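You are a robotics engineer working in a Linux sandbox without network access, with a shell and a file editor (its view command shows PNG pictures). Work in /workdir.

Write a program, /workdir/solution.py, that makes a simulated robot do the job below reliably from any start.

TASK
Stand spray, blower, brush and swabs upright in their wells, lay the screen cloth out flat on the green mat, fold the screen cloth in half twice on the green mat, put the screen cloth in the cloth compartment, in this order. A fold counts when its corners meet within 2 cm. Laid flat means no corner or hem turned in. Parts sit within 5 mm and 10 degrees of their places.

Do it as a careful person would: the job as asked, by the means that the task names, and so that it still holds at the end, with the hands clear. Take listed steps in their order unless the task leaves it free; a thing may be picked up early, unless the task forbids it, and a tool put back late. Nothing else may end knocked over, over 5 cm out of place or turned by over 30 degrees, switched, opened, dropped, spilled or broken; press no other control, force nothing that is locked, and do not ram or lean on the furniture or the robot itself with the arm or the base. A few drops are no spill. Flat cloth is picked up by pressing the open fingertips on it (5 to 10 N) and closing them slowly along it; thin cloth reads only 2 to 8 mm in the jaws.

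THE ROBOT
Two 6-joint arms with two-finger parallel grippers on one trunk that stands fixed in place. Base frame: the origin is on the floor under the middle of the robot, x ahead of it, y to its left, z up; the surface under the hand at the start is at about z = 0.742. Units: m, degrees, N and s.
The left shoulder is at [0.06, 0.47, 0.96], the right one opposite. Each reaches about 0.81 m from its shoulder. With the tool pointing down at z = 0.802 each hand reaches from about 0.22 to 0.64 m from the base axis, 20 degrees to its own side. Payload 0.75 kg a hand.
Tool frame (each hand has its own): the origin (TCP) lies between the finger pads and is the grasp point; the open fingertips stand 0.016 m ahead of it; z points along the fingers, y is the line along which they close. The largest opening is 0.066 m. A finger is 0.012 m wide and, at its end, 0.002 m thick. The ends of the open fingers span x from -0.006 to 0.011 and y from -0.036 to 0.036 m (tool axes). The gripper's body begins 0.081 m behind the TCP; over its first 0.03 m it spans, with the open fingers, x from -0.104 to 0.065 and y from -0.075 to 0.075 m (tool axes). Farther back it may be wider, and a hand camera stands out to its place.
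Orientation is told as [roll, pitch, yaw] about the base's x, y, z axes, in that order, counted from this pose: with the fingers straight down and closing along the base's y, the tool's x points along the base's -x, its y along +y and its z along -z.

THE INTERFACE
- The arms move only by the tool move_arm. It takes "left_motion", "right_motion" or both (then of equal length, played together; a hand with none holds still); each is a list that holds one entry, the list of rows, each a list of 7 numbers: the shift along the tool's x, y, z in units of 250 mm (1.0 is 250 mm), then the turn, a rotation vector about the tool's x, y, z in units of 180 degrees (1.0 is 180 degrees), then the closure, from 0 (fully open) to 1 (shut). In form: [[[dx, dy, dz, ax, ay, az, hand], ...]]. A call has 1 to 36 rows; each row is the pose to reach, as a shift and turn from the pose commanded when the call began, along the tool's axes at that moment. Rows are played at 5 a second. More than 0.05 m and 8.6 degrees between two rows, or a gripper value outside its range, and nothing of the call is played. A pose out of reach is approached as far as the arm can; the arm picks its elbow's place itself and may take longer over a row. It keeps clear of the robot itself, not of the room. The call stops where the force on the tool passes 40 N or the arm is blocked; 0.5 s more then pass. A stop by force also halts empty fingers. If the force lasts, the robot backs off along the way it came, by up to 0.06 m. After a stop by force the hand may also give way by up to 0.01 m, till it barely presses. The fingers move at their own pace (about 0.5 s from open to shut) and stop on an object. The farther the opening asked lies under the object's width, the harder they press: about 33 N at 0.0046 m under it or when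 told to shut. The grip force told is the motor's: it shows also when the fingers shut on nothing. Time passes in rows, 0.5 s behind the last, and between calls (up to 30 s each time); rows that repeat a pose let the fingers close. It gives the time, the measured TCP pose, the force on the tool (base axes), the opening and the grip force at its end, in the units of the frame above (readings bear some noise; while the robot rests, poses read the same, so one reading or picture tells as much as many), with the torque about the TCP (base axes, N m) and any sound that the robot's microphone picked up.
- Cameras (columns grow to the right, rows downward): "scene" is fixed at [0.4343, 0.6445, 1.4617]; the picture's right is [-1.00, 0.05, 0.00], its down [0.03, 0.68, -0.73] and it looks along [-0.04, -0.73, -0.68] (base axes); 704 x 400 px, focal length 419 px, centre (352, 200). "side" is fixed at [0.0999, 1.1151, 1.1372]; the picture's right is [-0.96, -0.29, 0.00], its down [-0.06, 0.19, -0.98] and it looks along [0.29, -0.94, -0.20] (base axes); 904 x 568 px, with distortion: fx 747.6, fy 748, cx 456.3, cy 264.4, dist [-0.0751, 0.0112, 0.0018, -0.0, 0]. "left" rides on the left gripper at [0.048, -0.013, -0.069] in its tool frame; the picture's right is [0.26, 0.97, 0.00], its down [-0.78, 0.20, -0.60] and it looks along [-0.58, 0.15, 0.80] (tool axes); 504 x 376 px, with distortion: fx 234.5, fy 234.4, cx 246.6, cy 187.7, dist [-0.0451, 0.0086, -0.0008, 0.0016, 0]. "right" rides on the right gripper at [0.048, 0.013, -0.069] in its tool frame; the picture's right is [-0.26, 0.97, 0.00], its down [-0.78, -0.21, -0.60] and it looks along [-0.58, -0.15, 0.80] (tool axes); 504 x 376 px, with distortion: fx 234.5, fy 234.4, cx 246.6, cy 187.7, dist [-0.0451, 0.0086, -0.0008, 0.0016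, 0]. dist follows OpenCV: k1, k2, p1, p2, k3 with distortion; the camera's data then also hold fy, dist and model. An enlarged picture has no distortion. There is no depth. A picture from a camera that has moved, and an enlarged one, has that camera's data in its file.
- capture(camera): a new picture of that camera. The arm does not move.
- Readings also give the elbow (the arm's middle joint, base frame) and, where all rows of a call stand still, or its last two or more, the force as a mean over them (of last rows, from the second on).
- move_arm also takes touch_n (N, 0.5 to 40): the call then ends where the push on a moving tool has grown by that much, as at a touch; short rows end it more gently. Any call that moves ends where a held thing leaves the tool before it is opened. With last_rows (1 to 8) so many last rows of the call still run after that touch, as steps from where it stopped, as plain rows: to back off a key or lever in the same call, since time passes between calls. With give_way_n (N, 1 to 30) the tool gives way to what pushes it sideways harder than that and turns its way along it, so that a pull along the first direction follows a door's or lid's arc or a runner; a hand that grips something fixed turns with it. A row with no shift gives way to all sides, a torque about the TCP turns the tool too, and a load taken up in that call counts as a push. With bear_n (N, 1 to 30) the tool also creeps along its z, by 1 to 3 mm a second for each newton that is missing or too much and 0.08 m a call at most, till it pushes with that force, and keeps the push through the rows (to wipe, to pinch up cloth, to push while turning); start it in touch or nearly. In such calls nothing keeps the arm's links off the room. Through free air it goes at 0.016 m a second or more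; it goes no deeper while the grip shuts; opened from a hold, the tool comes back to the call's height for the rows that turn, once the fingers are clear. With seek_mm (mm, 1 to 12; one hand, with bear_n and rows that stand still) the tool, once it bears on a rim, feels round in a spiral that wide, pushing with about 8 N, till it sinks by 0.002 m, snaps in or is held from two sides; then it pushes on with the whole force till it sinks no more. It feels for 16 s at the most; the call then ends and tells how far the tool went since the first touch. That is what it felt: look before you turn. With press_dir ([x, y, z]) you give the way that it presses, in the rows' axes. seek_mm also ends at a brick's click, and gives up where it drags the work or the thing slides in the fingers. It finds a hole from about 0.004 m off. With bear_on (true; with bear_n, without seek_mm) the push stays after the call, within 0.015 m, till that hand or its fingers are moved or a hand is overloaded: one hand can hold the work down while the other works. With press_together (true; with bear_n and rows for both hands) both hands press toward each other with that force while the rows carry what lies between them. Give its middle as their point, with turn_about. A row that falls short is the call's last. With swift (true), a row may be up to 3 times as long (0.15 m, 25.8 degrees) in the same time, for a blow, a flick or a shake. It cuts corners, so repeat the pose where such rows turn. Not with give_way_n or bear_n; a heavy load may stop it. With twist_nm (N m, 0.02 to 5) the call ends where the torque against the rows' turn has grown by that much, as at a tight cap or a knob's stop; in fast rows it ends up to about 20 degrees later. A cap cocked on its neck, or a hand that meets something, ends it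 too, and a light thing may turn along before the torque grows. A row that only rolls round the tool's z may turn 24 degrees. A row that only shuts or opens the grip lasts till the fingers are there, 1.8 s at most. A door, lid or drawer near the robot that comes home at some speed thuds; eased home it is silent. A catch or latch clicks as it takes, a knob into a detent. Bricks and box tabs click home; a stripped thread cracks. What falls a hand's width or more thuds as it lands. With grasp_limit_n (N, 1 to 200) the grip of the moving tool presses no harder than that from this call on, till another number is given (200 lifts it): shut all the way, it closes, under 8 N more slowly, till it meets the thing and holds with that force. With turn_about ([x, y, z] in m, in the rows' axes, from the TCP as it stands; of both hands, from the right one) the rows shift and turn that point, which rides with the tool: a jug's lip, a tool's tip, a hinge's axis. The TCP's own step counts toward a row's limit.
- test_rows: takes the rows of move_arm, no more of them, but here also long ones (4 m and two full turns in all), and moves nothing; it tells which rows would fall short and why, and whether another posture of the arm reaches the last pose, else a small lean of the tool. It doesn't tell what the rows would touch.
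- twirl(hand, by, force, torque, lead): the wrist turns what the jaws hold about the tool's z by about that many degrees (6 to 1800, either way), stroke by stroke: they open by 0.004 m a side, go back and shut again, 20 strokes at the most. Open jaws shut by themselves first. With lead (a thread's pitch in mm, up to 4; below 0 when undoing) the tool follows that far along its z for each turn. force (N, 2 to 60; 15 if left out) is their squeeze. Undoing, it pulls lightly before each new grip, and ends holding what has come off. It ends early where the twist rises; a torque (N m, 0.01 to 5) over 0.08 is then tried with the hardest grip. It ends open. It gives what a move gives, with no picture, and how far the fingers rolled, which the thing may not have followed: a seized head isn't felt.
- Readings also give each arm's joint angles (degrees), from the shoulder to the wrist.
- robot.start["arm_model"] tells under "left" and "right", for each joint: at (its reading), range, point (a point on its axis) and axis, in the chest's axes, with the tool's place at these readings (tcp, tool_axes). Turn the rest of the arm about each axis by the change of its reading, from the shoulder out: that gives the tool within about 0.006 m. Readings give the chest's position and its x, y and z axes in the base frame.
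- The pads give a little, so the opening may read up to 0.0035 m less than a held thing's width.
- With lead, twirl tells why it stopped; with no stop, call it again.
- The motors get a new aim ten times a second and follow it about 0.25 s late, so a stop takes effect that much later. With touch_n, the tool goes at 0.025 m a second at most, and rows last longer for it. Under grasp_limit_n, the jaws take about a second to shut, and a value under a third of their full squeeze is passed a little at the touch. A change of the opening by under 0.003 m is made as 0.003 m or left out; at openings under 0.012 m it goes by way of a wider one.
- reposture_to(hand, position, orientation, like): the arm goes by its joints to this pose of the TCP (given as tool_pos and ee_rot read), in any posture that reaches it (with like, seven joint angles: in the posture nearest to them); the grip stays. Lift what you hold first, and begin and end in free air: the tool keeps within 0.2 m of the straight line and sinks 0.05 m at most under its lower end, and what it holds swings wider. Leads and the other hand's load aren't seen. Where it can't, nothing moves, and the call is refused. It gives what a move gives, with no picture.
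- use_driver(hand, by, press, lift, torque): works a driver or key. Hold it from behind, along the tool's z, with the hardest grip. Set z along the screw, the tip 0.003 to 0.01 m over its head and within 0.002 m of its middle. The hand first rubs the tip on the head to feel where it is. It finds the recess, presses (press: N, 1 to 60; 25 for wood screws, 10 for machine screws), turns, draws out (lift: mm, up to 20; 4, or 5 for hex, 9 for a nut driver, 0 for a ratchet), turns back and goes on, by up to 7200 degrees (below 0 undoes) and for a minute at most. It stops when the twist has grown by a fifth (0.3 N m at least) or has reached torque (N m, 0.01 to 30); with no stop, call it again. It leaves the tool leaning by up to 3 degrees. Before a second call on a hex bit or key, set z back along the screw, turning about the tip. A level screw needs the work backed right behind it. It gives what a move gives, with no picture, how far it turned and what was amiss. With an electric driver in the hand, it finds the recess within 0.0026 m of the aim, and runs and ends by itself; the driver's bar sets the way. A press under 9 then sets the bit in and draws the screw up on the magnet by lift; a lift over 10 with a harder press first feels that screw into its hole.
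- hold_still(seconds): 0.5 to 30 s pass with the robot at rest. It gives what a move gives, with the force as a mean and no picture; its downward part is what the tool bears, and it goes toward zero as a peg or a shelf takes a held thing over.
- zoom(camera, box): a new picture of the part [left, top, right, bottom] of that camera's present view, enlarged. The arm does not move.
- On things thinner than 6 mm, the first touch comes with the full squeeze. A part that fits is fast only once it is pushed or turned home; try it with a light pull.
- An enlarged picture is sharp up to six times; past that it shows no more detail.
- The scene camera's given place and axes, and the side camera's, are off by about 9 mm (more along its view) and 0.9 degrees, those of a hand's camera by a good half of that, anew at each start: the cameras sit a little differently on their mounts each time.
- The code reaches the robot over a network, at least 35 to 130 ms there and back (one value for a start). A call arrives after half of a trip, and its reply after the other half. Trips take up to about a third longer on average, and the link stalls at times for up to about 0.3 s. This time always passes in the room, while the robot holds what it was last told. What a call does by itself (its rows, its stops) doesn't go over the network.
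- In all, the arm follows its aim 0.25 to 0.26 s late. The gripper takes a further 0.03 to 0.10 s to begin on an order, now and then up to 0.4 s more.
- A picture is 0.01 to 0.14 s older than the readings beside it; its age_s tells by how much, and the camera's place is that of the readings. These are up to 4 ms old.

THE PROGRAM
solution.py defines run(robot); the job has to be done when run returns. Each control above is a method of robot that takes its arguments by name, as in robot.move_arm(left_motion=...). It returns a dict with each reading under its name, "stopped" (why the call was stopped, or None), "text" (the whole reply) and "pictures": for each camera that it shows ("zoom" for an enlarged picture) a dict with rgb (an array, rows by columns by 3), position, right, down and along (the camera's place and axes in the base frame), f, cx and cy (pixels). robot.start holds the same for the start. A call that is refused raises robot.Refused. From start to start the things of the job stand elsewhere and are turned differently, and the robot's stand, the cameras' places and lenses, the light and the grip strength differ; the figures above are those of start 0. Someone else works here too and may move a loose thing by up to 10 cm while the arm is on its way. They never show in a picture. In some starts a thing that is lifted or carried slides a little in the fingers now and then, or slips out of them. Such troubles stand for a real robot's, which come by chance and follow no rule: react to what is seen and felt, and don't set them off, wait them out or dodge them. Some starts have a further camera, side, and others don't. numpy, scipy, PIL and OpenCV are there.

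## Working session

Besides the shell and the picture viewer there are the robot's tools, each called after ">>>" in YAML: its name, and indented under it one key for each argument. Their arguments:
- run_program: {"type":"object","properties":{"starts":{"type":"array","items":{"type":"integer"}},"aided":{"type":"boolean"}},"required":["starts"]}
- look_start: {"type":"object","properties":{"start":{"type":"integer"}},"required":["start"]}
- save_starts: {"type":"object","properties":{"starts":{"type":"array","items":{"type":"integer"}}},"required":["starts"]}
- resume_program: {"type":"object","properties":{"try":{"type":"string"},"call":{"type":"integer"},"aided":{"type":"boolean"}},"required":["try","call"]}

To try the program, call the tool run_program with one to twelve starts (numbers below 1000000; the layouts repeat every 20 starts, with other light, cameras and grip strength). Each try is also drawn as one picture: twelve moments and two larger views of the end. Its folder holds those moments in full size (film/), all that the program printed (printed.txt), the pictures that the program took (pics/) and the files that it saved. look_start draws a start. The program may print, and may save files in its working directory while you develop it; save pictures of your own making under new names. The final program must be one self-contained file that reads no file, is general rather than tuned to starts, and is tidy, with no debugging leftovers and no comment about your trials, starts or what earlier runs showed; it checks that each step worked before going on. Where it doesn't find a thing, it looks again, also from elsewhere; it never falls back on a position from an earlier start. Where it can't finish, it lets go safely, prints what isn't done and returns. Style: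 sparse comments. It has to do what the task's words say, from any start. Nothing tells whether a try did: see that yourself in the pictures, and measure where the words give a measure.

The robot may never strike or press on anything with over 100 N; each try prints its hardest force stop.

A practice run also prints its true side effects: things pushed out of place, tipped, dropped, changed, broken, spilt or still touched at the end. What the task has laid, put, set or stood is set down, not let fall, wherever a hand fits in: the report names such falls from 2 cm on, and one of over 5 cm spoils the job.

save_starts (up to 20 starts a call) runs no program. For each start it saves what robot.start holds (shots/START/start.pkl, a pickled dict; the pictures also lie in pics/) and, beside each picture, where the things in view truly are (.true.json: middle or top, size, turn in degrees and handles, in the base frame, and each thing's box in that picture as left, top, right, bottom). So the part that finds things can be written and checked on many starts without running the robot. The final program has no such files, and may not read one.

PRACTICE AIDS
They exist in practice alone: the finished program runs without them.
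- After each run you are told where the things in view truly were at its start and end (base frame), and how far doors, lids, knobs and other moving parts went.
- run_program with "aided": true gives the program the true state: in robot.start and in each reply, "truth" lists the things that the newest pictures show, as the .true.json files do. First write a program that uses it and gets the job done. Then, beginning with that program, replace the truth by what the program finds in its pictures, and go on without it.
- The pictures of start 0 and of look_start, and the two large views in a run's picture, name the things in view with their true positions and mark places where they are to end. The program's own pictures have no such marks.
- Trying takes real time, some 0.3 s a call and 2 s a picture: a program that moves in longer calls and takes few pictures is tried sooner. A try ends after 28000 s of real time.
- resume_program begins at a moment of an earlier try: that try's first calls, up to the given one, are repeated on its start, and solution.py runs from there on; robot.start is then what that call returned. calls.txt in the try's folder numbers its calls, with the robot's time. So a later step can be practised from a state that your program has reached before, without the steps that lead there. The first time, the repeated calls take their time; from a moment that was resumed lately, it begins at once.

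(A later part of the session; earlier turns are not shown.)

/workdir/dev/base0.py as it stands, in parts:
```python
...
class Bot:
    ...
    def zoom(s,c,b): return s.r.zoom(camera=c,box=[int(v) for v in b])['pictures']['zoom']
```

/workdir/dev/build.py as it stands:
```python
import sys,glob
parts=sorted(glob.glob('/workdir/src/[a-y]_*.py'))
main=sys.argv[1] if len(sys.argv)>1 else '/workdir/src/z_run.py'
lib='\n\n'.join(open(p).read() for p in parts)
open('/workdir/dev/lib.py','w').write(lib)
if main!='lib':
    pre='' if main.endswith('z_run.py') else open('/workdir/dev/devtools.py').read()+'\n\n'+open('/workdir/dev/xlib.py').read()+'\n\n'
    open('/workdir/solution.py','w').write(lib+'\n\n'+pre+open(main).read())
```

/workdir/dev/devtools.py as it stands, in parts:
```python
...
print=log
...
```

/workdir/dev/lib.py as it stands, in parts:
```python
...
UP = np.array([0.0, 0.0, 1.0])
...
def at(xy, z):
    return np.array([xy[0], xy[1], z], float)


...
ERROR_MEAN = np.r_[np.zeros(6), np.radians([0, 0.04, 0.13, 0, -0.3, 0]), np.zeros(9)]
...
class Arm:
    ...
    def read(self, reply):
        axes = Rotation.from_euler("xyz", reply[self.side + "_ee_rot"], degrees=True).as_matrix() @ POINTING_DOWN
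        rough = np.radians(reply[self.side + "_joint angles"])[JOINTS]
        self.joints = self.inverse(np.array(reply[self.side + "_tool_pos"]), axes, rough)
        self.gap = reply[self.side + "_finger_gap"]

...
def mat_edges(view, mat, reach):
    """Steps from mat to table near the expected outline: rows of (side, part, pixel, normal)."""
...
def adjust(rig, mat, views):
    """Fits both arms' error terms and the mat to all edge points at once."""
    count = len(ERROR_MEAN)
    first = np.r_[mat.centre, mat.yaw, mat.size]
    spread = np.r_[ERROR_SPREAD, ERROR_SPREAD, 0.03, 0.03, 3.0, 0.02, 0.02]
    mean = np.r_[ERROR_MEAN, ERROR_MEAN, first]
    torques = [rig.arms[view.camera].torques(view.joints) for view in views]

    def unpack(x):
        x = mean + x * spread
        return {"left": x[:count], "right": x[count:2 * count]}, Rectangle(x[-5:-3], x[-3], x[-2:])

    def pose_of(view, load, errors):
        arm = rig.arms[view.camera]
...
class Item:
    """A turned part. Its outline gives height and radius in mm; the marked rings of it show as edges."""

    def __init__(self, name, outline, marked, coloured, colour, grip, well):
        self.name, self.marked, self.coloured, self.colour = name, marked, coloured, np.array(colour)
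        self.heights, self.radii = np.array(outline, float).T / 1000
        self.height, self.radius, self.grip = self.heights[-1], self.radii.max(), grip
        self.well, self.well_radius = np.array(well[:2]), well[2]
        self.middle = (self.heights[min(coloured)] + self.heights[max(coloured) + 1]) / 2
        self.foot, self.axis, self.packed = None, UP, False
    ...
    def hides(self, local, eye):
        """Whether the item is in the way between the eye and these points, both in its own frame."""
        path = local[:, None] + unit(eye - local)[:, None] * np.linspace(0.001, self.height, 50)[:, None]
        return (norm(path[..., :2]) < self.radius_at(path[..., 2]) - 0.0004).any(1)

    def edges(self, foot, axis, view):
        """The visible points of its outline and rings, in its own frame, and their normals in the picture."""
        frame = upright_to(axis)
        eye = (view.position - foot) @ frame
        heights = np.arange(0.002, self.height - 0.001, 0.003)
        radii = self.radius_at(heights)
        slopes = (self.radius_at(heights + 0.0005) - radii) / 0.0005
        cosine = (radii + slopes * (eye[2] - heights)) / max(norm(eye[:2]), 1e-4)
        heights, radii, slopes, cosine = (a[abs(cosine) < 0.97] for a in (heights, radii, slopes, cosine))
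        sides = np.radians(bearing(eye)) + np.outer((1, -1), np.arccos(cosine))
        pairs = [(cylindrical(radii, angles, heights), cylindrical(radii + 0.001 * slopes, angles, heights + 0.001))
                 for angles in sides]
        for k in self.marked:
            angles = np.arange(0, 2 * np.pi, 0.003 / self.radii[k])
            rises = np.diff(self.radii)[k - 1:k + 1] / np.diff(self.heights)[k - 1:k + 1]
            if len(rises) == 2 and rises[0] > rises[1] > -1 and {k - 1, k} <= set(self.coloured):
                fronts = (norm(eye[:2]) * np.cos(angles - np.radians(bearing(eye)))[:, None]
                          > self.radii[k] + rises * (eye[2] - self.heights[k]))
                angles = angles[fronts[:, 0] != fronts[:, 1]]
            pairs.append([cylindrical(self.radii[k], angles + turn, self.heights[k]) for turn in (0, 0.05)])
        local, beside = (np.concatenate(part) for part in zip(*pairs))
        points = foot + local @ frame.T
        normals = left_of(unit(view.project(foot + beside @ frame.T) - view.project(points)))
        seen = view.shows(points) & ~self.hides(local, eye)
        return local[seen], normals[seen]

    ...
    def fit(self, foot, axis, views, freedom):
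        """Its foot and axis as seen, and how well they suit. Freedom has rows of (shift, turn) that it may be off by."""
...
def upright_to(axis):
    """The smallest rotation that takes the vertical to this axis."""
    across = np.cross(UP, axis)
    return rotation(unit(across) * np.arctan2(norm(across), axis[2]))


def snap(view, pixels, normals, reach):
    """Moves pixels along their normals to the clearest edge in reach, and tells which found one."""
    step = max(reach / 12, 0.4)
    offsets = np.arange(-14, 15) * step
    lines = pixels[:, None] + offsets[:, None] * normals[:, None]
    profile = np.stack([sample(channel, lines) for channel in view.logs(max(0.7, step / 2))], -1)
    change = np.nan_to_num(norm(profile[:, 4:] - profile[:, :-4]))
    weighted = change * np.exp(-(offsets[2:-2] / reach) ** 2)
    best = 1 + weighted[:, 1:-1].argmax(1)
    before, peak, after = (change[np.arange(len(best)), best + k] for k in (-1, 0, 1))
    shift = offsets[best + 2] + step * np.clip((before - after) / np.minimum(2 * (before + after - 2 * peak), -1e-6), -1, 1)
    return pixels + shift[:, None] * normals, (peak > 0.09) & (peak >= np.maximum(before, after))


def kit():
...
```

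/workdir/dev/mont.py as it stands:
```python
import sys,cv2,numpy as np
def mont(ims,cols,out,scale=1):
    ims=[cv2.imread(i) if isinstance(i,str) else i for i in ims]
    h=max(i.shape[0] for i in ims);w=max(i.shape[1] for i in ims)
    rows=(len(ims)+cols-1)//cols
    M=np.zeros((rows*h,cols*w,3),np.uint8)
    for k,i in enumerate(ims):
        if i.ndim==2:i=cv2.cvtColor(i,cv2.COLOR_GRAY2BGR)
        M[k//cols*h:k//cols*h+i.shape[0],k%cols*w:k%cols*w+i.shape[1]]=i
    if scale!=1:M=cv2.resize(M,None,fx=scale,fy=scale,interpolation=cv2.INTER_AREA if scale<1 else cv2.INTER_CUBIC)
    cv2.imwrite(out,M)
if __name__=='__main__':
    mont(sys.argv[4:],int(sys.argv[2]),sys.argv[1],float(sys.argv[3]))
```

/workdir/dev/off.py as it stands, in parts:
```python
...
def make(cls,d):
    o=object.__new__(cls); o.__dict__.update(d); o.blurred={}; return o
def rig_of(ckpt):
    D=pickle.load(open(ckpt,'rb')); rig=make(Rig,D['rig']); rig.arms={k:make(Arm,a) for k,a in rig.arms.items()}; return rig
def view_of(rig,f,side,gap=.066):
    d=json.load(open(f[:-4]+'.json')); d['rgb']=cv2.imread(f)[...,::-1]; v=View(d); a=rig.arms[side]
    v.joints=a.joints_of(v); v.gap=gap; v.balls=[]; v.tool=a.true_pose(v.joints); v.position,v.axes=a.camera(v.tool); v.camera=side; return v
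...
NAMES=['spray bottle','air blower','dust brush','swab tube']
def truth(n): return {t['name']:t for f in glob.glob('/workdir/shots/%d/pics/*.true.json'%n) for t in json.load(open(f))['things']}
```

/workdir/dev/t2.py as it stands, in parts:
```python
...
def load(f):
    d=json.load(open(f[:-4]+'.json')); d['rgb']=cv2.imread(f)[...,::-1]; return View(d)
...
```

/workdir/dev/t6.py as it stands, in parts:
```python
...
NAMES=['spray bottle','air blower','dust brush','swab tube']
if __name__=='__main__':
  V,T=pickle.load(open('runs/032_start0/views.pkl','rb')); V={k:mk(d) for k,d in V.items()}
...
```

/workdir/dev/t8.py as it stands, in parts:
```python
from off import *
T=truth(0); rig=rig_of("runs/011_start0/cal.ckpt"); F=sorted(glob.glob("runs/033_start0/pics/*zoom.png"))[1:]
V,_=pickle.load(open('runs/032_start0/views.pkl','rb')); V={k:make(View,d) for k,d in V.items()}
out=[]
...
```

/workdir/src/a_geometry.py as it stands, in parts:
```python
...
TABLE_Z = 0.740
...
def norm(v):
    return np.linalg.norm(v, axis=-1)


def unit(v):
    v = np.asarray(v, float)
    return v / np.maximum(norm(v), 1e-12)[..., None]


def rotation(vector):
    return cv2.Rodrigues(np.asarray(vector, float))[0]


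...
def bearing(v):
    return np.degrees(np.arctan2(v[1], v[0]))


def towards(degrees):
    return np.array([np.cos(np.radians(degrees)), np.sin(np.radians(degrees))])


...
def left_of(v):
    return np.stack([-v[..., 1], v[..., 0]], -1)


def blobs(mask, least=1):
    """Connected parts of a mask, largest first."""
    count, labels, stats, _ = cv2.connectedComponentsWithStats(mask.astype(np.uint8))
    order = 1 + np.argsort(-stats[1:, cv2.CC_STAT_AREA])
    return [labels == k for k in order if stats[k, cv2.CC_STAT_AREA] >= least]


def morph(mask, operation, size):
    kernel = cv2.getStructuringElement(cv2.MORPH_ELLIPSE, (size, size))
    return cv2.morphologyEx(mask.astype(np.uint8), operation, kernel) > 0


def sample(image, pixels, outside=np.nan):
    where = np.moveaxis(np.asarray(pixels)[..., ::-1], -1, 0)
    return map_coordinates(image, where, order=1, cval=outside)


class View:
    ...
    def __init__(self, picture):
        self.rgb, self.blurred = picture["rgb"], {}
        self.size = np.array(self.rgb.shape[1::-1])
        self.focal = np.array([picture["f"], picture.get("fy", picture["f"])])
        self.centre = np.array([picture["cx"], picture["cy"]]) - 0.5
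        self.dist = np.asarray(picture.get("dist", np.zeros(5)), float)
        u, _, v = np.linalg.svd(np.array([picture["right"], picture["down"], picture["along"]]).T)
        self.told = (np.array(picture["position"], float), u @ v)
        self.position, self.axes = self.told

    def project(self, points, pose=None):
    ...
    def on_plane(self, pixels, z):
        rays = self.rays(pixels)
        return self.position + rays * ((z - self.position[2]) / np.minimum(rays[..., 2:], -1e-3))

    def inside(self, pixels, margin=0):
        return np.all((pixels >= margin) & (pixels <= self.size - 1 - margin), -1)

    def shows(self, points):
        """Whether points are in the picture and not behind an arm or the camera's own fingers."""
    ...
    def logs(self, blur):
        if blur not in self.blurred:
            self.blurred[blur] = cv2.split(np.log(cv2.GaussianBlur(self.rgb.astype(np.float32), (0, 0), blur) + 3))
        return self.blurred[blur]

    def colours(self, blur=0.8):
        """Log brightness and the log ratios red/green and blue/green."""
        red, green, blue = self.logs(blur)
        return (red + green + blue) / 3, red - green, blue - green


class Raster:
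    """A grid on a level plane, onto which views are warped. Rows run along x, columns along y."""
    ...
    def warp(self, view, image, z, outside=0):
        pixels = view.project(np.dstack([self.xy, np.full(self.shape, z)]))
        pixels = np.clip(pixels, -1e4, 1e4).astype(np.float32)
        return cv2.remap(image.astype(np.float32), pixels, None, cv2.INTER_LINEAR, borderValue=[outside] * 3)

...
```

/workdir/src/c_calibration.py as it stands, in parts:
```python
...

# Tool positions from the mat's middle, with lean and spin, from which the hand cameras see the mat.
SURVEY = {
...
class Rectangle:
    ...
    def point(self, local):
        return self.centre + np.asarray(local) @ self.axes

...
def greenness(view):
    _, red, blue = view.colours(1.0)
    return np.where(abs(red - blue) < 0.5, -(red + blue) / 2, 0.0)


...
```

View /workdir/tmp/m1.png

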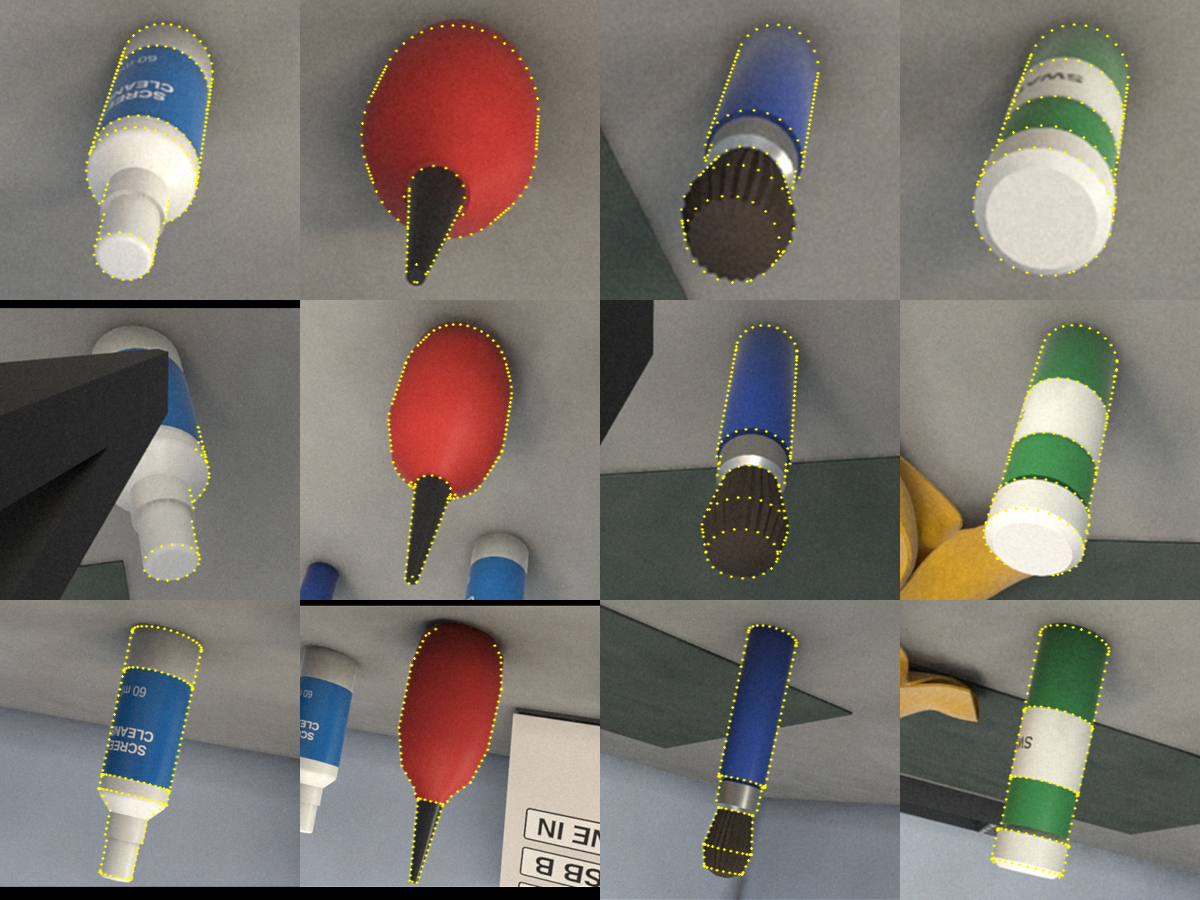

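```bash
cd /workdir; cat > dev/t11.py <<'E'
from off import *
for n in (0,1,2,3,7,8,12,13,17):
    D=pickle.load(open('runs/011_start%d/cal.ckpt'%n,'rb')); m=D['things']['mat'][1]; T=truth(n)['green mat']
    print(n,((m['centre']-T['top'][:2])*1000).round(1),round(m['yaw'],2),(m['size']*1000).round(1),T['size'],[ (np.degrees(a['errors'][:6]).round(1).tolist(),(a['errors'][12:18]*1000).round(0).tolist()) for a in [D['rig']['arms']['left']]])
print([truth(n)['green mat']['size'] for n in range(20)])
print([(truth(n)['kit case']['centre'],truth(n)['kit case']['yaw']) for n in range(20)])
E
python3 dev/t11.py; cat runs/011_start0/calls.txt | head -5 | cut -c1-200
```

```text
0 [-5.1  3. ] 0.07 [378.5 399.3] [0.396, 0.376] [([1.4, -0.0, -0.4, -4.6, 1.0, 0.4], [-1.0, -2.0, -4.0, 1.0, 5.0, -0.0])]
1 [ 1.8 -3.4] -0.53 [376.9 396.1] [0.396, 0.376] [([0.5, 0.1, -0.3, 0.3, -2.8, -2.4], [-1.0, -2.0, -2.0, 4.0, -2.0, -1.0])]
2 [-3.9 -2.5] -0.27 [379.  399.6] [0.396, 0.376] [([-0.1, -0.5, 0.0, 1.4, -0.5, -4.9], [-0.0, 1.0, -1.0, 1.0, 4.0, 4.0])]
3 [ 0.1 -2.5] -0.26 [379.2 400. ] [0.396, 0.376] [([0.9, -0.2, -0.3, -2.1, -1.5, -2.2], [-0.0, -0.0, -4.0, -4.0, -1.0, 8.0])]
7 [-1.   4.8] 0.4 [379.4 399.7] [0.396, 0.376] [([-0.6, -0.7, 0.3, 0.8, 0.5, -2.2], [0.0, 1.0, -1.0, -7.0, 0.0, 7.0])]
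8 [-1.3  0.3] -0.33 [378.4 398.3] [0.396, 0.376] [([1.5, -0.1, -0.6, -3.5, -1.1, 2.7], [-1.0, -1.0, -2.0, 5.0, 4.0, -3.0])]
12 [-7.   3.5] 0.33 [378.5 399.1] [0.396, 0.376] [([0.7, 0.1, -0.5, -3.1, 2.9, -1.1], [-0.0, -1.0, -2.0, 3.0, 1.0, 3.0])]
13 [0.9 2.6] 0.23 [378.3 399.1] [0.396, 0.376] [([-0.0, -0.2, 0.0, -0.4, -0.8, 0.4], [0.0, -0.0, -1.0, -8.0, 6.0, -4.0])]
17 [2.3 4.3] 0.33 [378.  397.7] [0.396, 0.376] [([0.1, -0.1, -0.3, -1.4, -0.1, 1.6], [-0.0, -1.0, -1.0, 9.0, -5.0, -13.0])]
[[0.396, 0.376], [0.396, 0.376], [0.396, 0.376], [0.396, 0.376], [0.396, 0.376], [0.396, 0.376], [0.396, 0.376], [0.396, 0.376], [0.396, 0.376], [0.396, 0.376], [0.396, 0.376], [0.396, 0.376], [0.396, 0.376], [0.396, 0.376], [0.396, 0.376], [0.396, 0.376], [0.396, 0.376], [0.396, 0.376], [0.396, 0.376], [0.396, 0.376]]
1 0.8 s reposture_to
2 1.6 s reposture_to
3 3.1 s move_arm
4 6.2 s move_arm
5 6.2 s captureTraceback (most recent call last):
  File "/workdir/dev/t11.py", line 6, in <module>
    print([(truth(n)['kit case']['centre'],truth(n)['kit case']['yaw']) for n in range(20)])
            ~~~~~~~~^^^^^^^^^^^^
KeyError: 'kit case'
```

```bash
cd /workdir; cat > dev/t11.py <<'E'
from off import *
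import lib
src=open('dev/lib.py').read()
def recal(n,size,sp):
    rig=rig_of('runs/011_start%d/cal.ckpt'%n); D=pickle.load(open('runs/011_start%d/cal.ckpt'%n,'rb')); mat=make(Rectangle,D['things']['mat'][1])
    F=[f for f in sorted(glob.glob('runs/011_start%d/pics/*.png'%n)) if ('left' in f or 'right' in f) and '000_' not in f][:20]
    views=[view_of(rig,f,'left' if 'left' in f else 'right') for f in F]
    for v in views: v.edges=mat_edges(v,mat,2)
    ns={}; exec(src.replace("0.03, 0.03, 3.0, 0.02, 0.02]","0.03, 0.03, 3.0, %g, %g]"%(sp,sp)).replace("mean = np.r_[ERROR_MEAN, ERROR_MEAN, first]","mean = np.r_[ERROR_MEAN, ERROR_MEAN, first[:3],%r]"%(size,)),ns)
    mat,miss=ns['adjust'](rig,mat,[v for v in views if len(v.edges)])
    return rig,mat,miss
if __name__=='__main__':
  T=truth(0); F=sorted(glob.glob("runs/033_start0/pics/*zoom.png"))[1:]
  for size,sp in (((.38,.4),.02),((.38,.4),.00005),((.382,.402),.00005)):
    rig,mat,miss=recal(0,size,sp); print(size,sp,mat.centre,mat.size,miss,rig.arms['left'].errors[12:18]*1000,np.degrees(rig.arms['left'].errors[:12]))
    for k,(n,it) in enumerate(zip(NAMES,kit())):
        foot=at(np.array(T[n]['centre'][:2]),.74)
        print(n,[((it.fit(foot,UP,[view_of(rig,f,'left')],np.eye(6)[:3]*.008)[0]-foot)*1000).round(1).tolist() for f in (F[4+k],F[k],F[8+k])[:2]])
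E
python3 dev/t11.py
```

```text
(0.38, 0.4) 0.02 [ 0.4549 -0.117 ] [0.3785 0.3993] 0.10267511395734304 [-0.5261 -2.283  -4.475   1.2824  4.9615 -0.3917] [ 1.3911 -0.0358 -0.3744 -4.5594  1.0499  0.3599 -0.      0.0198  0.1193 -0.1605 -0.265  -0.0045]Traceback (most recent call last):
  File "/workdir/dev/t11.py", line 18, in <module>
    print(n,[((it.fit(foot,UP,[view_of(rig,f,'left')],np.eye(6)[:3]*.008)[0]-foot)*1000).round(1).tolist() for f in (F[4+k],F[k],F[8+k])[:2]])
                                                                                                                                 ~^^^^^
IndexError: list index out of range
```

```bash
cd /workdir; sed -i 's/(F\[4+k\],F\[k\],F\[8+k\])\[:2\]/(F[4+k],F[k])/' dev/t11.py; python3 dev/t11.py
```

```text
(0.38, 0.4) 0.02 [ 0.4549 -0.117 ] [0.3785 0.3993] 0.10267511395734304 [-0.5261 -2.283  -4.475   1.2824  4.9615 -0.3917] [ 1.3911 -0.0358 -0.3744 -4.5594  1.0499  0.3599 -0.      0.0198  0.1193 -0.1605 -0.265  -0.0045]
spray bottle [[-4.9, 3.0, -3.9], [0.6, -0.4, 2.9]]
air blower [[-5.5, 2.1, -4.5], [-1.3, 1.3, 1.0]]
dust brush [[-5.8, -0.6, -6.2], [-2.5, -0.4, 0.8]]
swab tube [[-6.0, 1.5, -2.0], [-3.4, 2.7, 1.1]]
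(0.38, 0.4) 5e-05 [ 0.4558 -0.1168] [0.38 0.4 ] 0.1071540341109228 [-0.4962 -2.0322 -2.6439  2.0545  4.6305 -0.2334] [ 1.3334  0.0863 -0.3592 -4.5544  0.9574  0.3436 -0.      0.0102  0.1203 -0.1383 -0.2534 -0.0049]
spray bottle [[-4.3, 4.4, -3.0], [1.1, 0.2, 2.2]]
air blower [[-5.1, 3.5, -4.0], [-1.1, 1.9, 0.4]]
dust brush [[-5.1, 0.8, -5.2], [-2.0, 0.0, 0.7]]
swab tube [[-5.3, 3.1, -0.9], [-3.1, 3.0, 0.9]]
(0.382, 0.402) 5e-05 [ 0.4566 -0.1165] [0.382 0.402] 0.1275184883966204 [-0.446  -0.8309 -0.677   3.0346  4.1717  0.1784] [ 1.2951  0.0978 -0.2455 -4.5383  0.7824  0.3479  0.     -0.0014  0.1264 -0.1026 -0.2164 -0.0051]
spray bottle [[-3.9, 6.7, -1.5], [-0.2, 2.3, 1.1]]
air blower [[-4.9, 5.1, -3.5], [-0.1, 2.6, -0.1]]
dust brush [[-4.4, 3.8, -3.0], [-2.0, 1.7, 0.4]]
swab tube [[-4.8, 5.5, -0.1], [-3.4, 6.1, 1.0]]
```

```bash
cd /workdir; python3 dev/mont.py tmp/m1.png 2 0.8 shots/3/pics/000_scene.png shots/1/pics/000_scene.png shots/3/pics/000_left.png shots/19/pics/000_scene.png; python3 - <<'E'
import sys; sys.path.insert(0,'dev')
from off import *
for n in (0,1,3,4,19):
    T=truth(n); print(n,[(k,t.get('centre',t.get('top')),t.get('size')) for k,t in T.items() if k not in NAMES and 'cloth' not in k and 'lead' not in k and 'plug' not in k and 'mat' not in k])
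E
```

```text
0 [('kit case', [0.42, -0.455, 0.754], [0.204, 0.27, 0.028])]
1 []
3 [('kit case', [0.42, -0.455, 0.754], [0.204, 0.27, 0.028])]
4 []
19 []
```

View /workdir/tmp/m1.png

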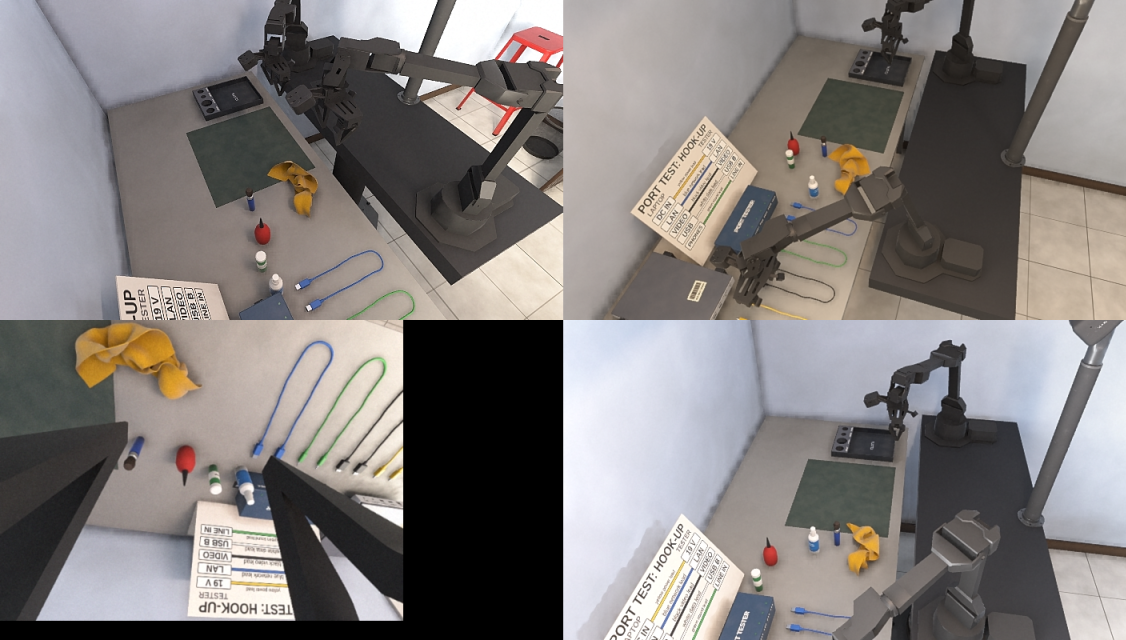

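```bash
cd /workdir; cat > src/d_items.py <<'E'
# ---------------------------------------------------------------- seeing the items and the case

CASE_Z = 0.768
FLOOR_Z = 0.744
CASE_SIZE = (0.27, 0.204)
COMPARTMENT = (-0.034, 0.0)


def cylindrical(radii, angles, heights):
    return np.stack(np.broadcast_arrays(radii * np.cos(angles), radii * np.sin(angles), heights), -1)


def upright_to(axis):
    """The smallest rotation that takes the vertical to this axis."""
    across = np.cross(UP, axis)
    return rotation(unit(across) * np.arctan2(norm(across), axis[2]))


def shifts(ways, spreads):
    return np.c_[np.reshape(ways, (-1, 3)) * np.reshape(spreads, (-1, 1)), np.zeros((np.size(ways) // 3, 3))]


def turns(axes, degrees):
    return np.roll(shifts(axes, np.radians(degrees)), 3, 1)


def snap(view, pixels, normals, reach):
    """Moves pixels along their normals to the clearest edge in reach, and tells which found one."""
    step = max(reach / 12, 0.4)
    offsets = np.arange(-14, 15) * step
    lines = pixels[:, None] + offsets[:, None] * normals[:, None]
    profile = np.stack([sample(channel, lines) for channel in view.logs(round(max(0.7, step / 2), 1))], -1)
    change = np.nan_to_num(norm(profile[:, 4:] - profile[:, :-4]))
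    weighted = change * np.exp(-(offsets[2:-2] / reach) ** 2)
    best = 1 + weighted[:, 1:-1].argmax(1)
    before, peak, after = (change[np.arange(len(best)), best + k] for k in (-1, 0, 1))
    between = np.clip((before - after) / np.minimum(2 * (before + after - 2 * peak), -1e-6), -1, 1)
    return (pixels + (offsets[best + 2] + step * between)[:, None] * normals,
            (peak > 0.09) & (peak >= np.maximum(before, after)))


def climb(rate, count):
    """The best of ever closer tries around zero; rate takes the tries and the blur that suits their spread."""
    best, random = np.zeros(count), np.random.default_rng(0)
    for spread, blur in ((1.0, 0.003), (0.4, 0.0015), (0.15, 0.0008)):
        tries = np.r_[[best], best + spread * random.normal(size=(300, count))]
        best = tries[(rate(tries, blur) - 0.01 * (tries ** 2).sum(1)).argmax()]
    return best


def settle_on_edges(x, views, model, placed):
    """Refines x so that the model's edges, given as points and picture normals, lie on those seen."""
    def misses(x):
        return np.concatenate([((view.project(placed(x, local)) - pixels) * normals).sum(1) / slack
                               for view, local, pixels, normals, slack in matches] + [x])

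    for reach in (0.003, 0.002, 0.0012):
        matches = []
        for view in views:
            local, normals = model(x, view)
            span = reach * view.scale(placed(x, np.zeros((1, 3)))[0])
            pixels, found = snap(view, view.project(placed(x, local)), normals, max(span, 2.5))
            matches.append((view, local[found], pixels[found], normals[found], max(span / 2.5, 0.8)))
        x = least_squares(misses, x, loss="cauchy", max_nfev=12).x
    return x


class Item:
    """A turned part. Its outline gives height and radius in mm; the marked rings of it show as edges."""

    def __init__(self, name, outline, marked, coloured, colour, grip, well):
        self.name, self.marked, self.coloured, self.colour = name, marked, coloured, np.array(colour)
        self.heights, self.radii = np.array(outline, float).T / 1000
        self.height, self.radius, self.grip = self.heights[-1], self.radii.max(), grip
        self.width = 2 * self.radius_at(grip - 0.008)
        self.well, self.well_radius = np.array(well[:2]), well[2]
        self.middle = (self.heights[min(coloured)] + self.heights[max(coloured) + 1]) / 2
        self.foot, self.axis, self.packed = None, UP, False

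    def radius_at(self, heights):
        return np.interp(heights, self.heights, self.radii, left=-1, right=-1)

    def surface(self, foot, axis, step=0.007):
        heights, angles = np.meshgrid(np.arange(0.001, self.height, step), np.arange(0, 2 * np.pi, step / self.radius))
        return foot + cylindrical(self.radius_at(heights), angles, heights).reshape(-1, 3) @ upright_to(axis).T

    def hides(self, local, eye):
        """Whether the item is in the way between the eye and these points, both in its own frame."""
        path = local[:, None] + unit(eye - local)[:, None] * np.linspace(0.001, 0.16, 60)[:, None]
        return (norm(path[..., :2]) < self.radius_at(path[..., 2]) - 0.0004).any(1)

    def edges(self, foot, axis, view):
        """The visible points of its outline and rings, in its own frame, and their normals in the picture."""
        frame = upright_to(axis)
        eye = (view.position - foot) @ frame
        heights = np.arange(0.002, self.height - 0.001, 0.003)
        radii = self.radius_at(heights)
        slopes = (self.radius_at(heights + 0.0005) - radii) / 0.0005
        cosine = (radii + slopes * (eye[2] - heights)) / max(norm(eye[:2]), 1e-4)
        heights, radii, slopes, cosine = (a[abs(cosine) < 0.97] for a in (heights, radii, slopes, cosine))
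        sides = np.radians(bearing(eye)) + np.outer((1, -1), np.arccos(cosine))
        pairs = [(cylindrical(radii, angles, heights), cylindrical(radii + 0.001 * slopes, angles, heights + 0.001))
                 for angles in sides]
        for k in self.marked:
            angles = np.arange(0, 2 * np.pi, 0.003 / self.radii[k])
            rises = np.diff(self.radii)[k - 1:k + 1] / np.diff(self.heights)[k - 1:k + 1]
            if len(rises) == 2 and rises[0] > rises[1] > -1 and {k - 1, k} <= set(self.coloured):
                fronts = (norm(eye[:2]) * np.cos(angles - np.radians(bearing(eye)))[:, None]
                          > self.radii[k] + rises * (eye[2] - self.heights[k]))
                angles = angles[fronts[:, 0] != fronts[:, 1]]
            pairs.append([cylindrical(self.radii[k], angles + turn, self.heights[k]) for turn in (0, 0.05)])
        local, beside = (np.concatenate(part) for part in zip(*pairs))
        points = foot + local @ frame.T
        normals = left_of(unit(view.project(foot + beside @ frame.T) - view.project(points)))
        seen = view.shows(points) & ~self.hides(local, eye)
        return local[seen], normals[seen]

    def skin(self, foot, axis, view):
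        """Visible points on and beside it, in its own frame, and which of them should have its colour."""
        frame = upright_to(axis)
        local, eye = self.surface(np.zeros(3), UP, 0.005), (view.position - foot) @ frame
        local = local[(unit(local[:, :2]) * unit(eye[:2] - local[:, :2])).sum(1) > 0.35]
        local = local[~self.hides(local, eye)]
        beside = cylindrical(self.radius + 0.008, np.radians(bearing(eye) + np.array([[-100], [100]])),
                             np.linspace(0, self.height, 16)).reshape(-1, 3)
        coloured = np.r_[np.isin(np.searchsorted(self.heights, local[:, 2]) - 1, self.coloured), [False] * len(beside)]
        local = np.r_[local, beside]
        seen = view.shows(foot + local @ frame.T)
        return local[seen], coloured[seen]

    def mask(self, view):
        if self.name not in view.cache:
            _, red, blue = view.colours(0.7)
            way = unit(self.colour)
            along, across = red * way[0] + blue * way[1], red * way[1] - blue * way[0]
            view.cache[self.name] = np.float32((along > 0.42 * norm(self.colour)) & (abs(across) < 0.08 + 0.3 * along))
        return view.cache[self.name]

    def ratings(self, feet, axes, views, blur):
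        """How well the colours and the edges seen suit it at these places, which lie close together; up to 1."""
        frames = np.array([upright_to(axis).T for axis in axes])
        sums, counts = np.zeros((3, len(feet))), np.array([8, 8, 15])
        for view in views:
            size = round(max(0.8, blur * view.scale(feet[0])), 1)
            local, coloured = self.skin(feet[0], axes[0], view)
            hits = sample(cv2.GaussianBlur(self.mask(view), (0, 0), size), view.project(feet[:, None] + local @ frames), 0)
            local, normals = self.edges(feet[0], axes[0], view)
            pixels = view.project(feet[:, None] + local @ frames)
            step = norm(np.stack([np.nan_to_num(sample(c, pixels + size * normals) - sample(c, pixels - size * normals))
                                  for c in view.logs(size)], -1))
            sums += [hits[:, coloured].sum(1), hits[:, ~coloured].sum(1), (step / (step + 0.2)).sum(1)]
            counts += [coloured.sum(), (~coloured).sum(), len(local)]
        colour, stray, edges = sums / counts[:, None]
        return (colour - stray + 2 * edges) / 2.2

    def fit(self, foot, axis, views, freedom):
        """Its rating, foot and axis as seen. Freedom has rows of (shift, turn) that it may well be off by."""
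        def moved(x):
            change = x @ freedom
            along = Rotation.from_rotvec(change[..., 3:]).apply(axis)
            return foot + change[..., :3] + self.grip * (axis - along), along

        def placed(x, local):
            start, along = moved(x)
            return start + local @ upright_to(along).T

        x = climb(lambda tries, blur: self.ratings(*moved(tries), views, blur), len(freedom))
        x = settle_on_edges(x, views, lambda x, view: self.edges(*moved(x), view), placed)
        return self.ratings(*moved(x[None]), views, 0.0008)[0], *moved(x)

    def on_table(self, foot, axis, views, spread=0.009):
        freedom = [shifts(np.eye(3), (spread, spread, 0.003))]
        if axis[2] < 0.9:
            freedom.append(turns([UP, np.cross(UP, axis)], (10, 2)))
        return self.fit(foot, axis, views, np.vstack(freedom))

    def find(self, views):
        """Looks for it, standing or else lying, wherever its colour shows."""
        patches = [(view, np.argwhere(part).mean(0)[::-1]) for view in views
                   for part in blobs(morph(self.mask(view), cv2.MORPH_OPEN, 3), 12)[:6]]
        found = []
        for axes, height in (([UP], self.middle), ([at(towards(a), 0) for a in range(0, 360, 24)], self.radius)):
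            middles = [view.on_plane(pixel, TABLE_Z + height) for view, pixel in patches]
            places = [(middle - self.middle * axis, axis) for middle in middles for axis in axes
                      if 0.22 < middle[0] < 0.85 and -0.75 < middle[1] < 0.6]
            places.sort(key=lambda place: -self.ratings(place[0][None], place[1][None], views, 0.003)[0])
            found += [self.on_table(*place, views) for place in places[:2 if height == self.middle else 4]]
            if any(rating > 0.62 for rating, _, _ in found):
                break
        rating, foot, axis = max(found, key=lambda place: place[0], default=(0, None, UP))
        print("find", self.name, round(rating, 2), foot, axis, [round(f[0], 2) for f in found])
        if rating > 0.45:
            self.foot, self.axis = foot, axis


def kit():
    return [
        Item("spray", [(0, 15.5), (1.5, 17), (20, 17), (70, 17), (77, 17), (86, 9.4), (98, 9.4), (98.1, 8), (117, 8),
                       (118, 7)], (1, 2, 3, 4, 8), (2,), (-0.66, 0.42), 0.066, (0.1013, 0.0745, 0.018)),
        Item("blower", [(0, 14), (6, 19.5), (20, 23), (50, 23), (68, 18), (78, 9), (82, 8), (82.1, 6.6), (125, 2)],
             (1, 2, 3, 4, 7, 8), range(7), (1.1, -0.1), 0.050, (0.1013, 0.0178, 0.024)),
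        Item("brush", [(0, 10), (1, 11), (66, 11), (66.1, 9.7), (78, 9.7), (80, 8.2), (98, 11.4), (108, 9.2), (111, 3)],
             (1, 2, 5, 6, 7), (1,), (-0.24, 0.54), 0.056, (0.1013, -0.034, 0.0118)),
        Item("swabs", [(0, 12), (1, 13), (29, 13.2), (54, 13.2), (73, 13), (73.5, 14), (85, 14), (88, 11)],
             (1, 2, 3, 5, 6), (1, 3), (-0.52, -0.46), 0.058, (0.1013, -0.0778, 0.0142)),
    ]


class Case(Rectangle):
    """The top of the kit case."""

    def __init__(self, centre, yaw, z=CASE_Z):
        super().__init__(centre, yaw, CASE_SIZE)
        self.z = z

    @classmethod
    def rough(cls, view):
        """The dark rectangle on the lighter table that looks most like it."""
        grid = Raster((0.1, -0.85), (0.8, -0.1), 0.004)
        light = grid.warp(view, view.colours(1.5)[0], CASE_Z)
        seen = view.shows(np.dstack([grid.xy, np.full(grid.shape, CASE_Z)]))
        dark = np.clip((np.percentile(light[seen], 80) - light) / 0.6, 0, 1) * (grid.warp(view, greenness(view), CASE_Z) < 0.12)
        found = []
        for yaw in range(-45, 45, 3):
            beyond = (abs((np.moveaxis(np.indices((101, 101)), 0, -1) - 50) * grid.step @ cls((0, 0), yaw).axes.T)
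                      - np.array(CASE_SIZE) / 2).max(-1)
            template = np.where(beyond < 0, 1.0, -1.0) * (abs(beyond) < 0.03)
            score = cv2.filter2D(np.float32(seen * (dark - 0.5)), -1, template, borderType=cv2.BORDER_CONSTANT)
            found.append((score.max(), yaw, grid.xy[np.unravel_index(score.argmax(), grid.shape)]))
        _, yaw, centre = max(found, key=lambda place: place[0])
        return cls(centre, yaw)

    def well(self, item):
        return at(self.point(item.well), self.z)

    def rims(self, items, outline):
        """Points on the rims of these items' wells, and on its outline, each with the way to the lighter side."""
        rims = []
        for item in items:
            ways = towards(np.arange(0, 360, 0.12 / item.well_radius)).T
            rims.append((item.well + item.well_radius * ways, ways))
        if outline:
            corners = Rectangle((0, 0), 0, self.size).corners()
            rims += [(np.linspace(a, b, 30)[1:-1], np.tile(left_of(unit(a - b)), (28, 1)))
                     for a, b in zip(corners, np.roll(corners, -1, 0))]
        return [np.pad(np.concatenate(part), ((0, 0), (0, 1))) for part in zip(*rims)]

    def fit(self, view, items, spreads, others=(), outline=False):
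        """The case moved onto the rims seen, and its rating. Spreads are those of x, y, z and yaw."""
        def placed(x, local):
            change = (x * spreads)[..., None, :]
            cosine, sine = towards(self.yaw + change[..., 3])
            u, v = (local[:, :2] - pivot).T
            turned = np.stack([cosine * u - sine * v, sine * u + cosine * v, 0 * sine * u], -1)
            return at(self.point(pivot), self.z) + change[..., :3] + turned

        def rate(tries, blur):
            light = view.colours(round(max(0.8, 0.6 * blur * view.scale(points.mean(0))), 1))[0]
            outer, inner = (sample(light, view.project(placed(tries, local + k * blur * ways))) for k in (1, -1))
            return np.clip(np.nan_to_num(outer - inner) / 0.35, -1, 1).sum(1) / (len(local) + 8)

        def model(x, view):
            along = view.project(placed(x, local + 0.001 * np.cross(UP, ways))) - view.project(placed(x, local))
            return local, left_of(unit(along))

        local, ways = self.rims(items, outline)
        pivot = local[:, :2].mean(0)
        points = placed(np.zeros(4), local)
        seen = view.shows(points)
        for item in others:
            frame = upright_to(item.axis)
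            seen &= ~item.hides((points - item.foot) @ frame, (view.position - item.foot) @ frame)
        local, ways = local[seen], ways[seen]
        x = settle_on_edges(climb(rate, 4), [view], model, placed)
        middle = placed(x, np.zeros((1, 3)))[0]
        return Case(middle[:2], self.yaw + x[3] * spreads[3], middle[2]), rate(x[None], 0.001)[0]
E
python3 - <<'E'
s=open('/workdir/src/a_geometry.py').read()
s=s.replace('self.blurred','self.cache').replace('''    def inside(self, pixels''','''    def scale(self, point):
        """Pixels to the metre at this point."""
        return self.focal[0] / norm(point - self.position)

    def inside(self, pixels''')
open('/workdir/src/a_geometry.py','w').write(s)
s=open('/workdir/src/c_calibration.py').read()
s=s.replace("0.03, 0.03, 3.0, 0.02, 0.02]","0.03, 0.03, 3.0, 0.0001, 0.0001]").replace("mean = np.r_[ERROR_MEAN, ERROR_MEAN, first]","mean = np.r_[ERROR_MEAN, ERROR_MEAN, first[:3], MAT_SIZE]").replace("# Tool positions from the mat's","MAT_SIZE = (0.38, 0.40)\n# Tool positions from the mat's")
open('/workdir/src/c_calibration.py','w').write(s)
s=open('/workdir/dev/off.py').read().replace('blurred','cache'); open('/workdir/dev/off.py','w').write(s)
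E
cat > dev/t12.py <<'E'
from off import *
out=[]
def draw(case,v,items):
    im=np.ascontiguousarray(v.rgb); loc,_=case.rims(items,True)
    for q in v.project(np.c_[case.point(loc[:,:2]),np.full(len(loc),case.z)]): cv2.circle(im,tuple(np.int32(q*16).tolist()),10,(255,255,0),-1,cv2.LINE_AA,4)
    return im
K=kit()
for n in (0,1,2,3,7,8,12,13,17):
    rig=rig_of('runs/011_start%d/cal.ckpt'%n); F=[f for f in sorted(glob.glob('runs/011_start%d/pics/*right.png'%n)) if '000_' not in f]
    for f in F[:1]+F[2:3]:
        v=view_of(rig,f,'right'); t=time.time(); c=Case.rough(v); c1,r=c.fit(v,K,(.008,.008,.002,2),outline=True); c2,r2=c1.fit(v,K,(.002,.002,.003,1))
        print(n,c.centre,c.yaw,'|',c1.centre,round(c1.yaw,2),round(c1.z,4),round(r,2),'|',c2.centre,round(c2.yaw,2),round(c2.z,4),round(r2,2),round(time.time()-t,1))
        if n<3: out.append(draw(c2,v,K))
cv2.imwrite('tmp/m1.png',np.vstack([np.hstack(out[0::2]),np.hstack(out[1::2])])[...,::-1])
V,_=pickle.load(open('runs/032_start0/views.pkl','rb')); V={k:make(View,d) for k,d in V.items()}
for k in ('c0','c1'):
    c,r=Case((.415,-.452),0).fit(V[k],K,(.004,.004,.003,1)); print(k,c.centre,c.yaw,c.z,r,[((c.fit(V[k],[i],(.002,.002,.0001,.01))[0].centre-c.centre)*1000).round(2).tolist() for i in K])
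for it in K:
    t=time.time(); it.find([V['b0'],V['b1']]); print(time.time()-t)
E
python3 dev/build.py lib; python3 dev/t12.py
```

```text
0 [ 0.404 -0.466] 0.0 | [ 0.4111 -0.4554] 0.14 0.7716 0.57 | [ 0.411  -0.4497] -0.69 0.7703 0.69 0.4
0 [ 0.42  -0.458] -3.0 | [ 0.4152 -0.451 ] -0.17 0.7655 0.88 | [ 0.4156 -0.4511] 0.2 0.7632 0.94 0.3
1 [ 0.408 -0.518] 3.0 | [ 0.4166 -0.5095] 0.11 0.769 0.5 | [ 0.4174 -0.503 ] -0.76 0.7675 0.61 0.4
1 [ 0.424 -0.522] 3.0 | [ 0.4178 -0.5055] 0.16 0.7633 0.85 | [ 0.4177 -0.5049] -0.13 0.762 0.93 0.3
2 [ 0.404 -0.538] 0.0 | [ 0.4049 -0.5321] 0.13 0.7694 0.11 | [ 0.4048 -0.5348] 1.42 0.7685 -0.08 0.3
2 [ 0.42  -0.474] 3.0 | [ 0.4145 -0.4579] 0.09 0.7668 0.87 | [ 0.4143 -0.4574] -0.03 0.7659 0.95 0.3
3 [ 0.412 -0.474] 3.0 | [ 0.4216 -0.4583] 0.57 0.7653 0.71 | [ 0.4228 -0.4569] 0.05 0.763 0.89 0.4
3 [ 0.424 -0.466] -3.0 | [ 0.4187 -0.457 ] -0.34 0.7669 0.88 | [ 0.4186 -0.4566] -0.45 0.7658 0.95 0.3
7 [ 0.404 -0.218] 0.0 | [ 0.4053 -0.2186] 0.33 0.768 0.24 | [ 0.4053 -0.2186] 0.33 0.768 0.01 0.3
7 [ 0.48  -0.242] 0.0 | [ 0.4797 -0.2428] 0.52 0.768 0.12 | [ 0.4804 -0.2427] 0.32 0.7759 0.03 0.4
8 [ 0.484 -0.226] 0.0 | [ 0.4821 -0.23  ] -0.25 0.7678 0.11 | [ 0.4821 -0.23  ] -0.23 0.7679 -0.0 0.4
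8 [ 0.424 -0.47 ] 3.0 | [ 0.4153 -0.453 ] -0.4 0.7662 0.86 | [ 0.4154 -0.4532] -0.33 0.7667 0.94 0.3
12 [ 0.48  -0.226] 0.0 | [ 0.4783 -0.2279] 0.3 0.7678 0.11 | [ 0.4783 -0.2279] 0.3 0.7678 -0.0 0.3
12 [ 0.512 -0.218] -6.0 | [ 0.5052 -0.2304] -3.78 0.7679 0.15 | [ 0.5054 -0.2305] -3.7 0.7681 0.09 0.2
13 [ 0.484 -0.226] 0.0 | [ 0.4837 -0.2284] 0.26 0.7679 0.09 | [ 0.4837 -0.2284] 0.26 0.7679 0.0 0.3
13 [ 0.424 -0.458] -3.0 | [ 0.4222 -0.4524] 0.32 0.7662 0.88 | [ 0.4222 -0.4517] 0.27 0.7644 0.93 0.3
17 [ 0.416 -0.462] 0.0 | [ 0.4227 -0.4522] 1.43 0.769 0.64 | [ 0.4278 -0.4502] 0.59 0.7631 0.77 0.3
17 [ 0.5   -0.214] -6.0 | [ 0.5155 -0.2189] -5.33 0.7686 0.08 | [ 0.5157 -0.2189] -5.4 0.7682 0.04 0.3
c0 [ 0.4156 -0.4509] 0.016928603420476 0.7673983896028282 0.9429264 [[0.01, 0.11], [-0.06, 0.04], [0.24, -0.59], [0.04, -0.17]]
c1 [ 0.4163 -0.4508] -0.11251430340561137 0.7661286111694505 0.9349939 [[-0.0, 0.35], [0.05, -0.08], [-0.22, 0.04], [0.43, -0.61]]
find spray 0.82 [0.6607 0.2048 0.7376] [0. 0. 1.] [np.float64(0.82), np.float64(0.82)]
0.8265109062194824
find blower 0.99 [0.61   0.3185 0.7361] [0. 0. 1.] [np.float64(0.99), np.float64(0.99)]
0.5870387554168701
find brush 0.87 [0.5588 0.1362 0.7391] [0. 0. 1.] [np.float64(0.86), np.float64(0.87)]
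0.7204928398132324
find swabs 0.79 [0.4535 0.1755 0.7396] [0. 0. 1.] [np.float64(0.79), np.float64(0.79)]
0.6529178619384766
```

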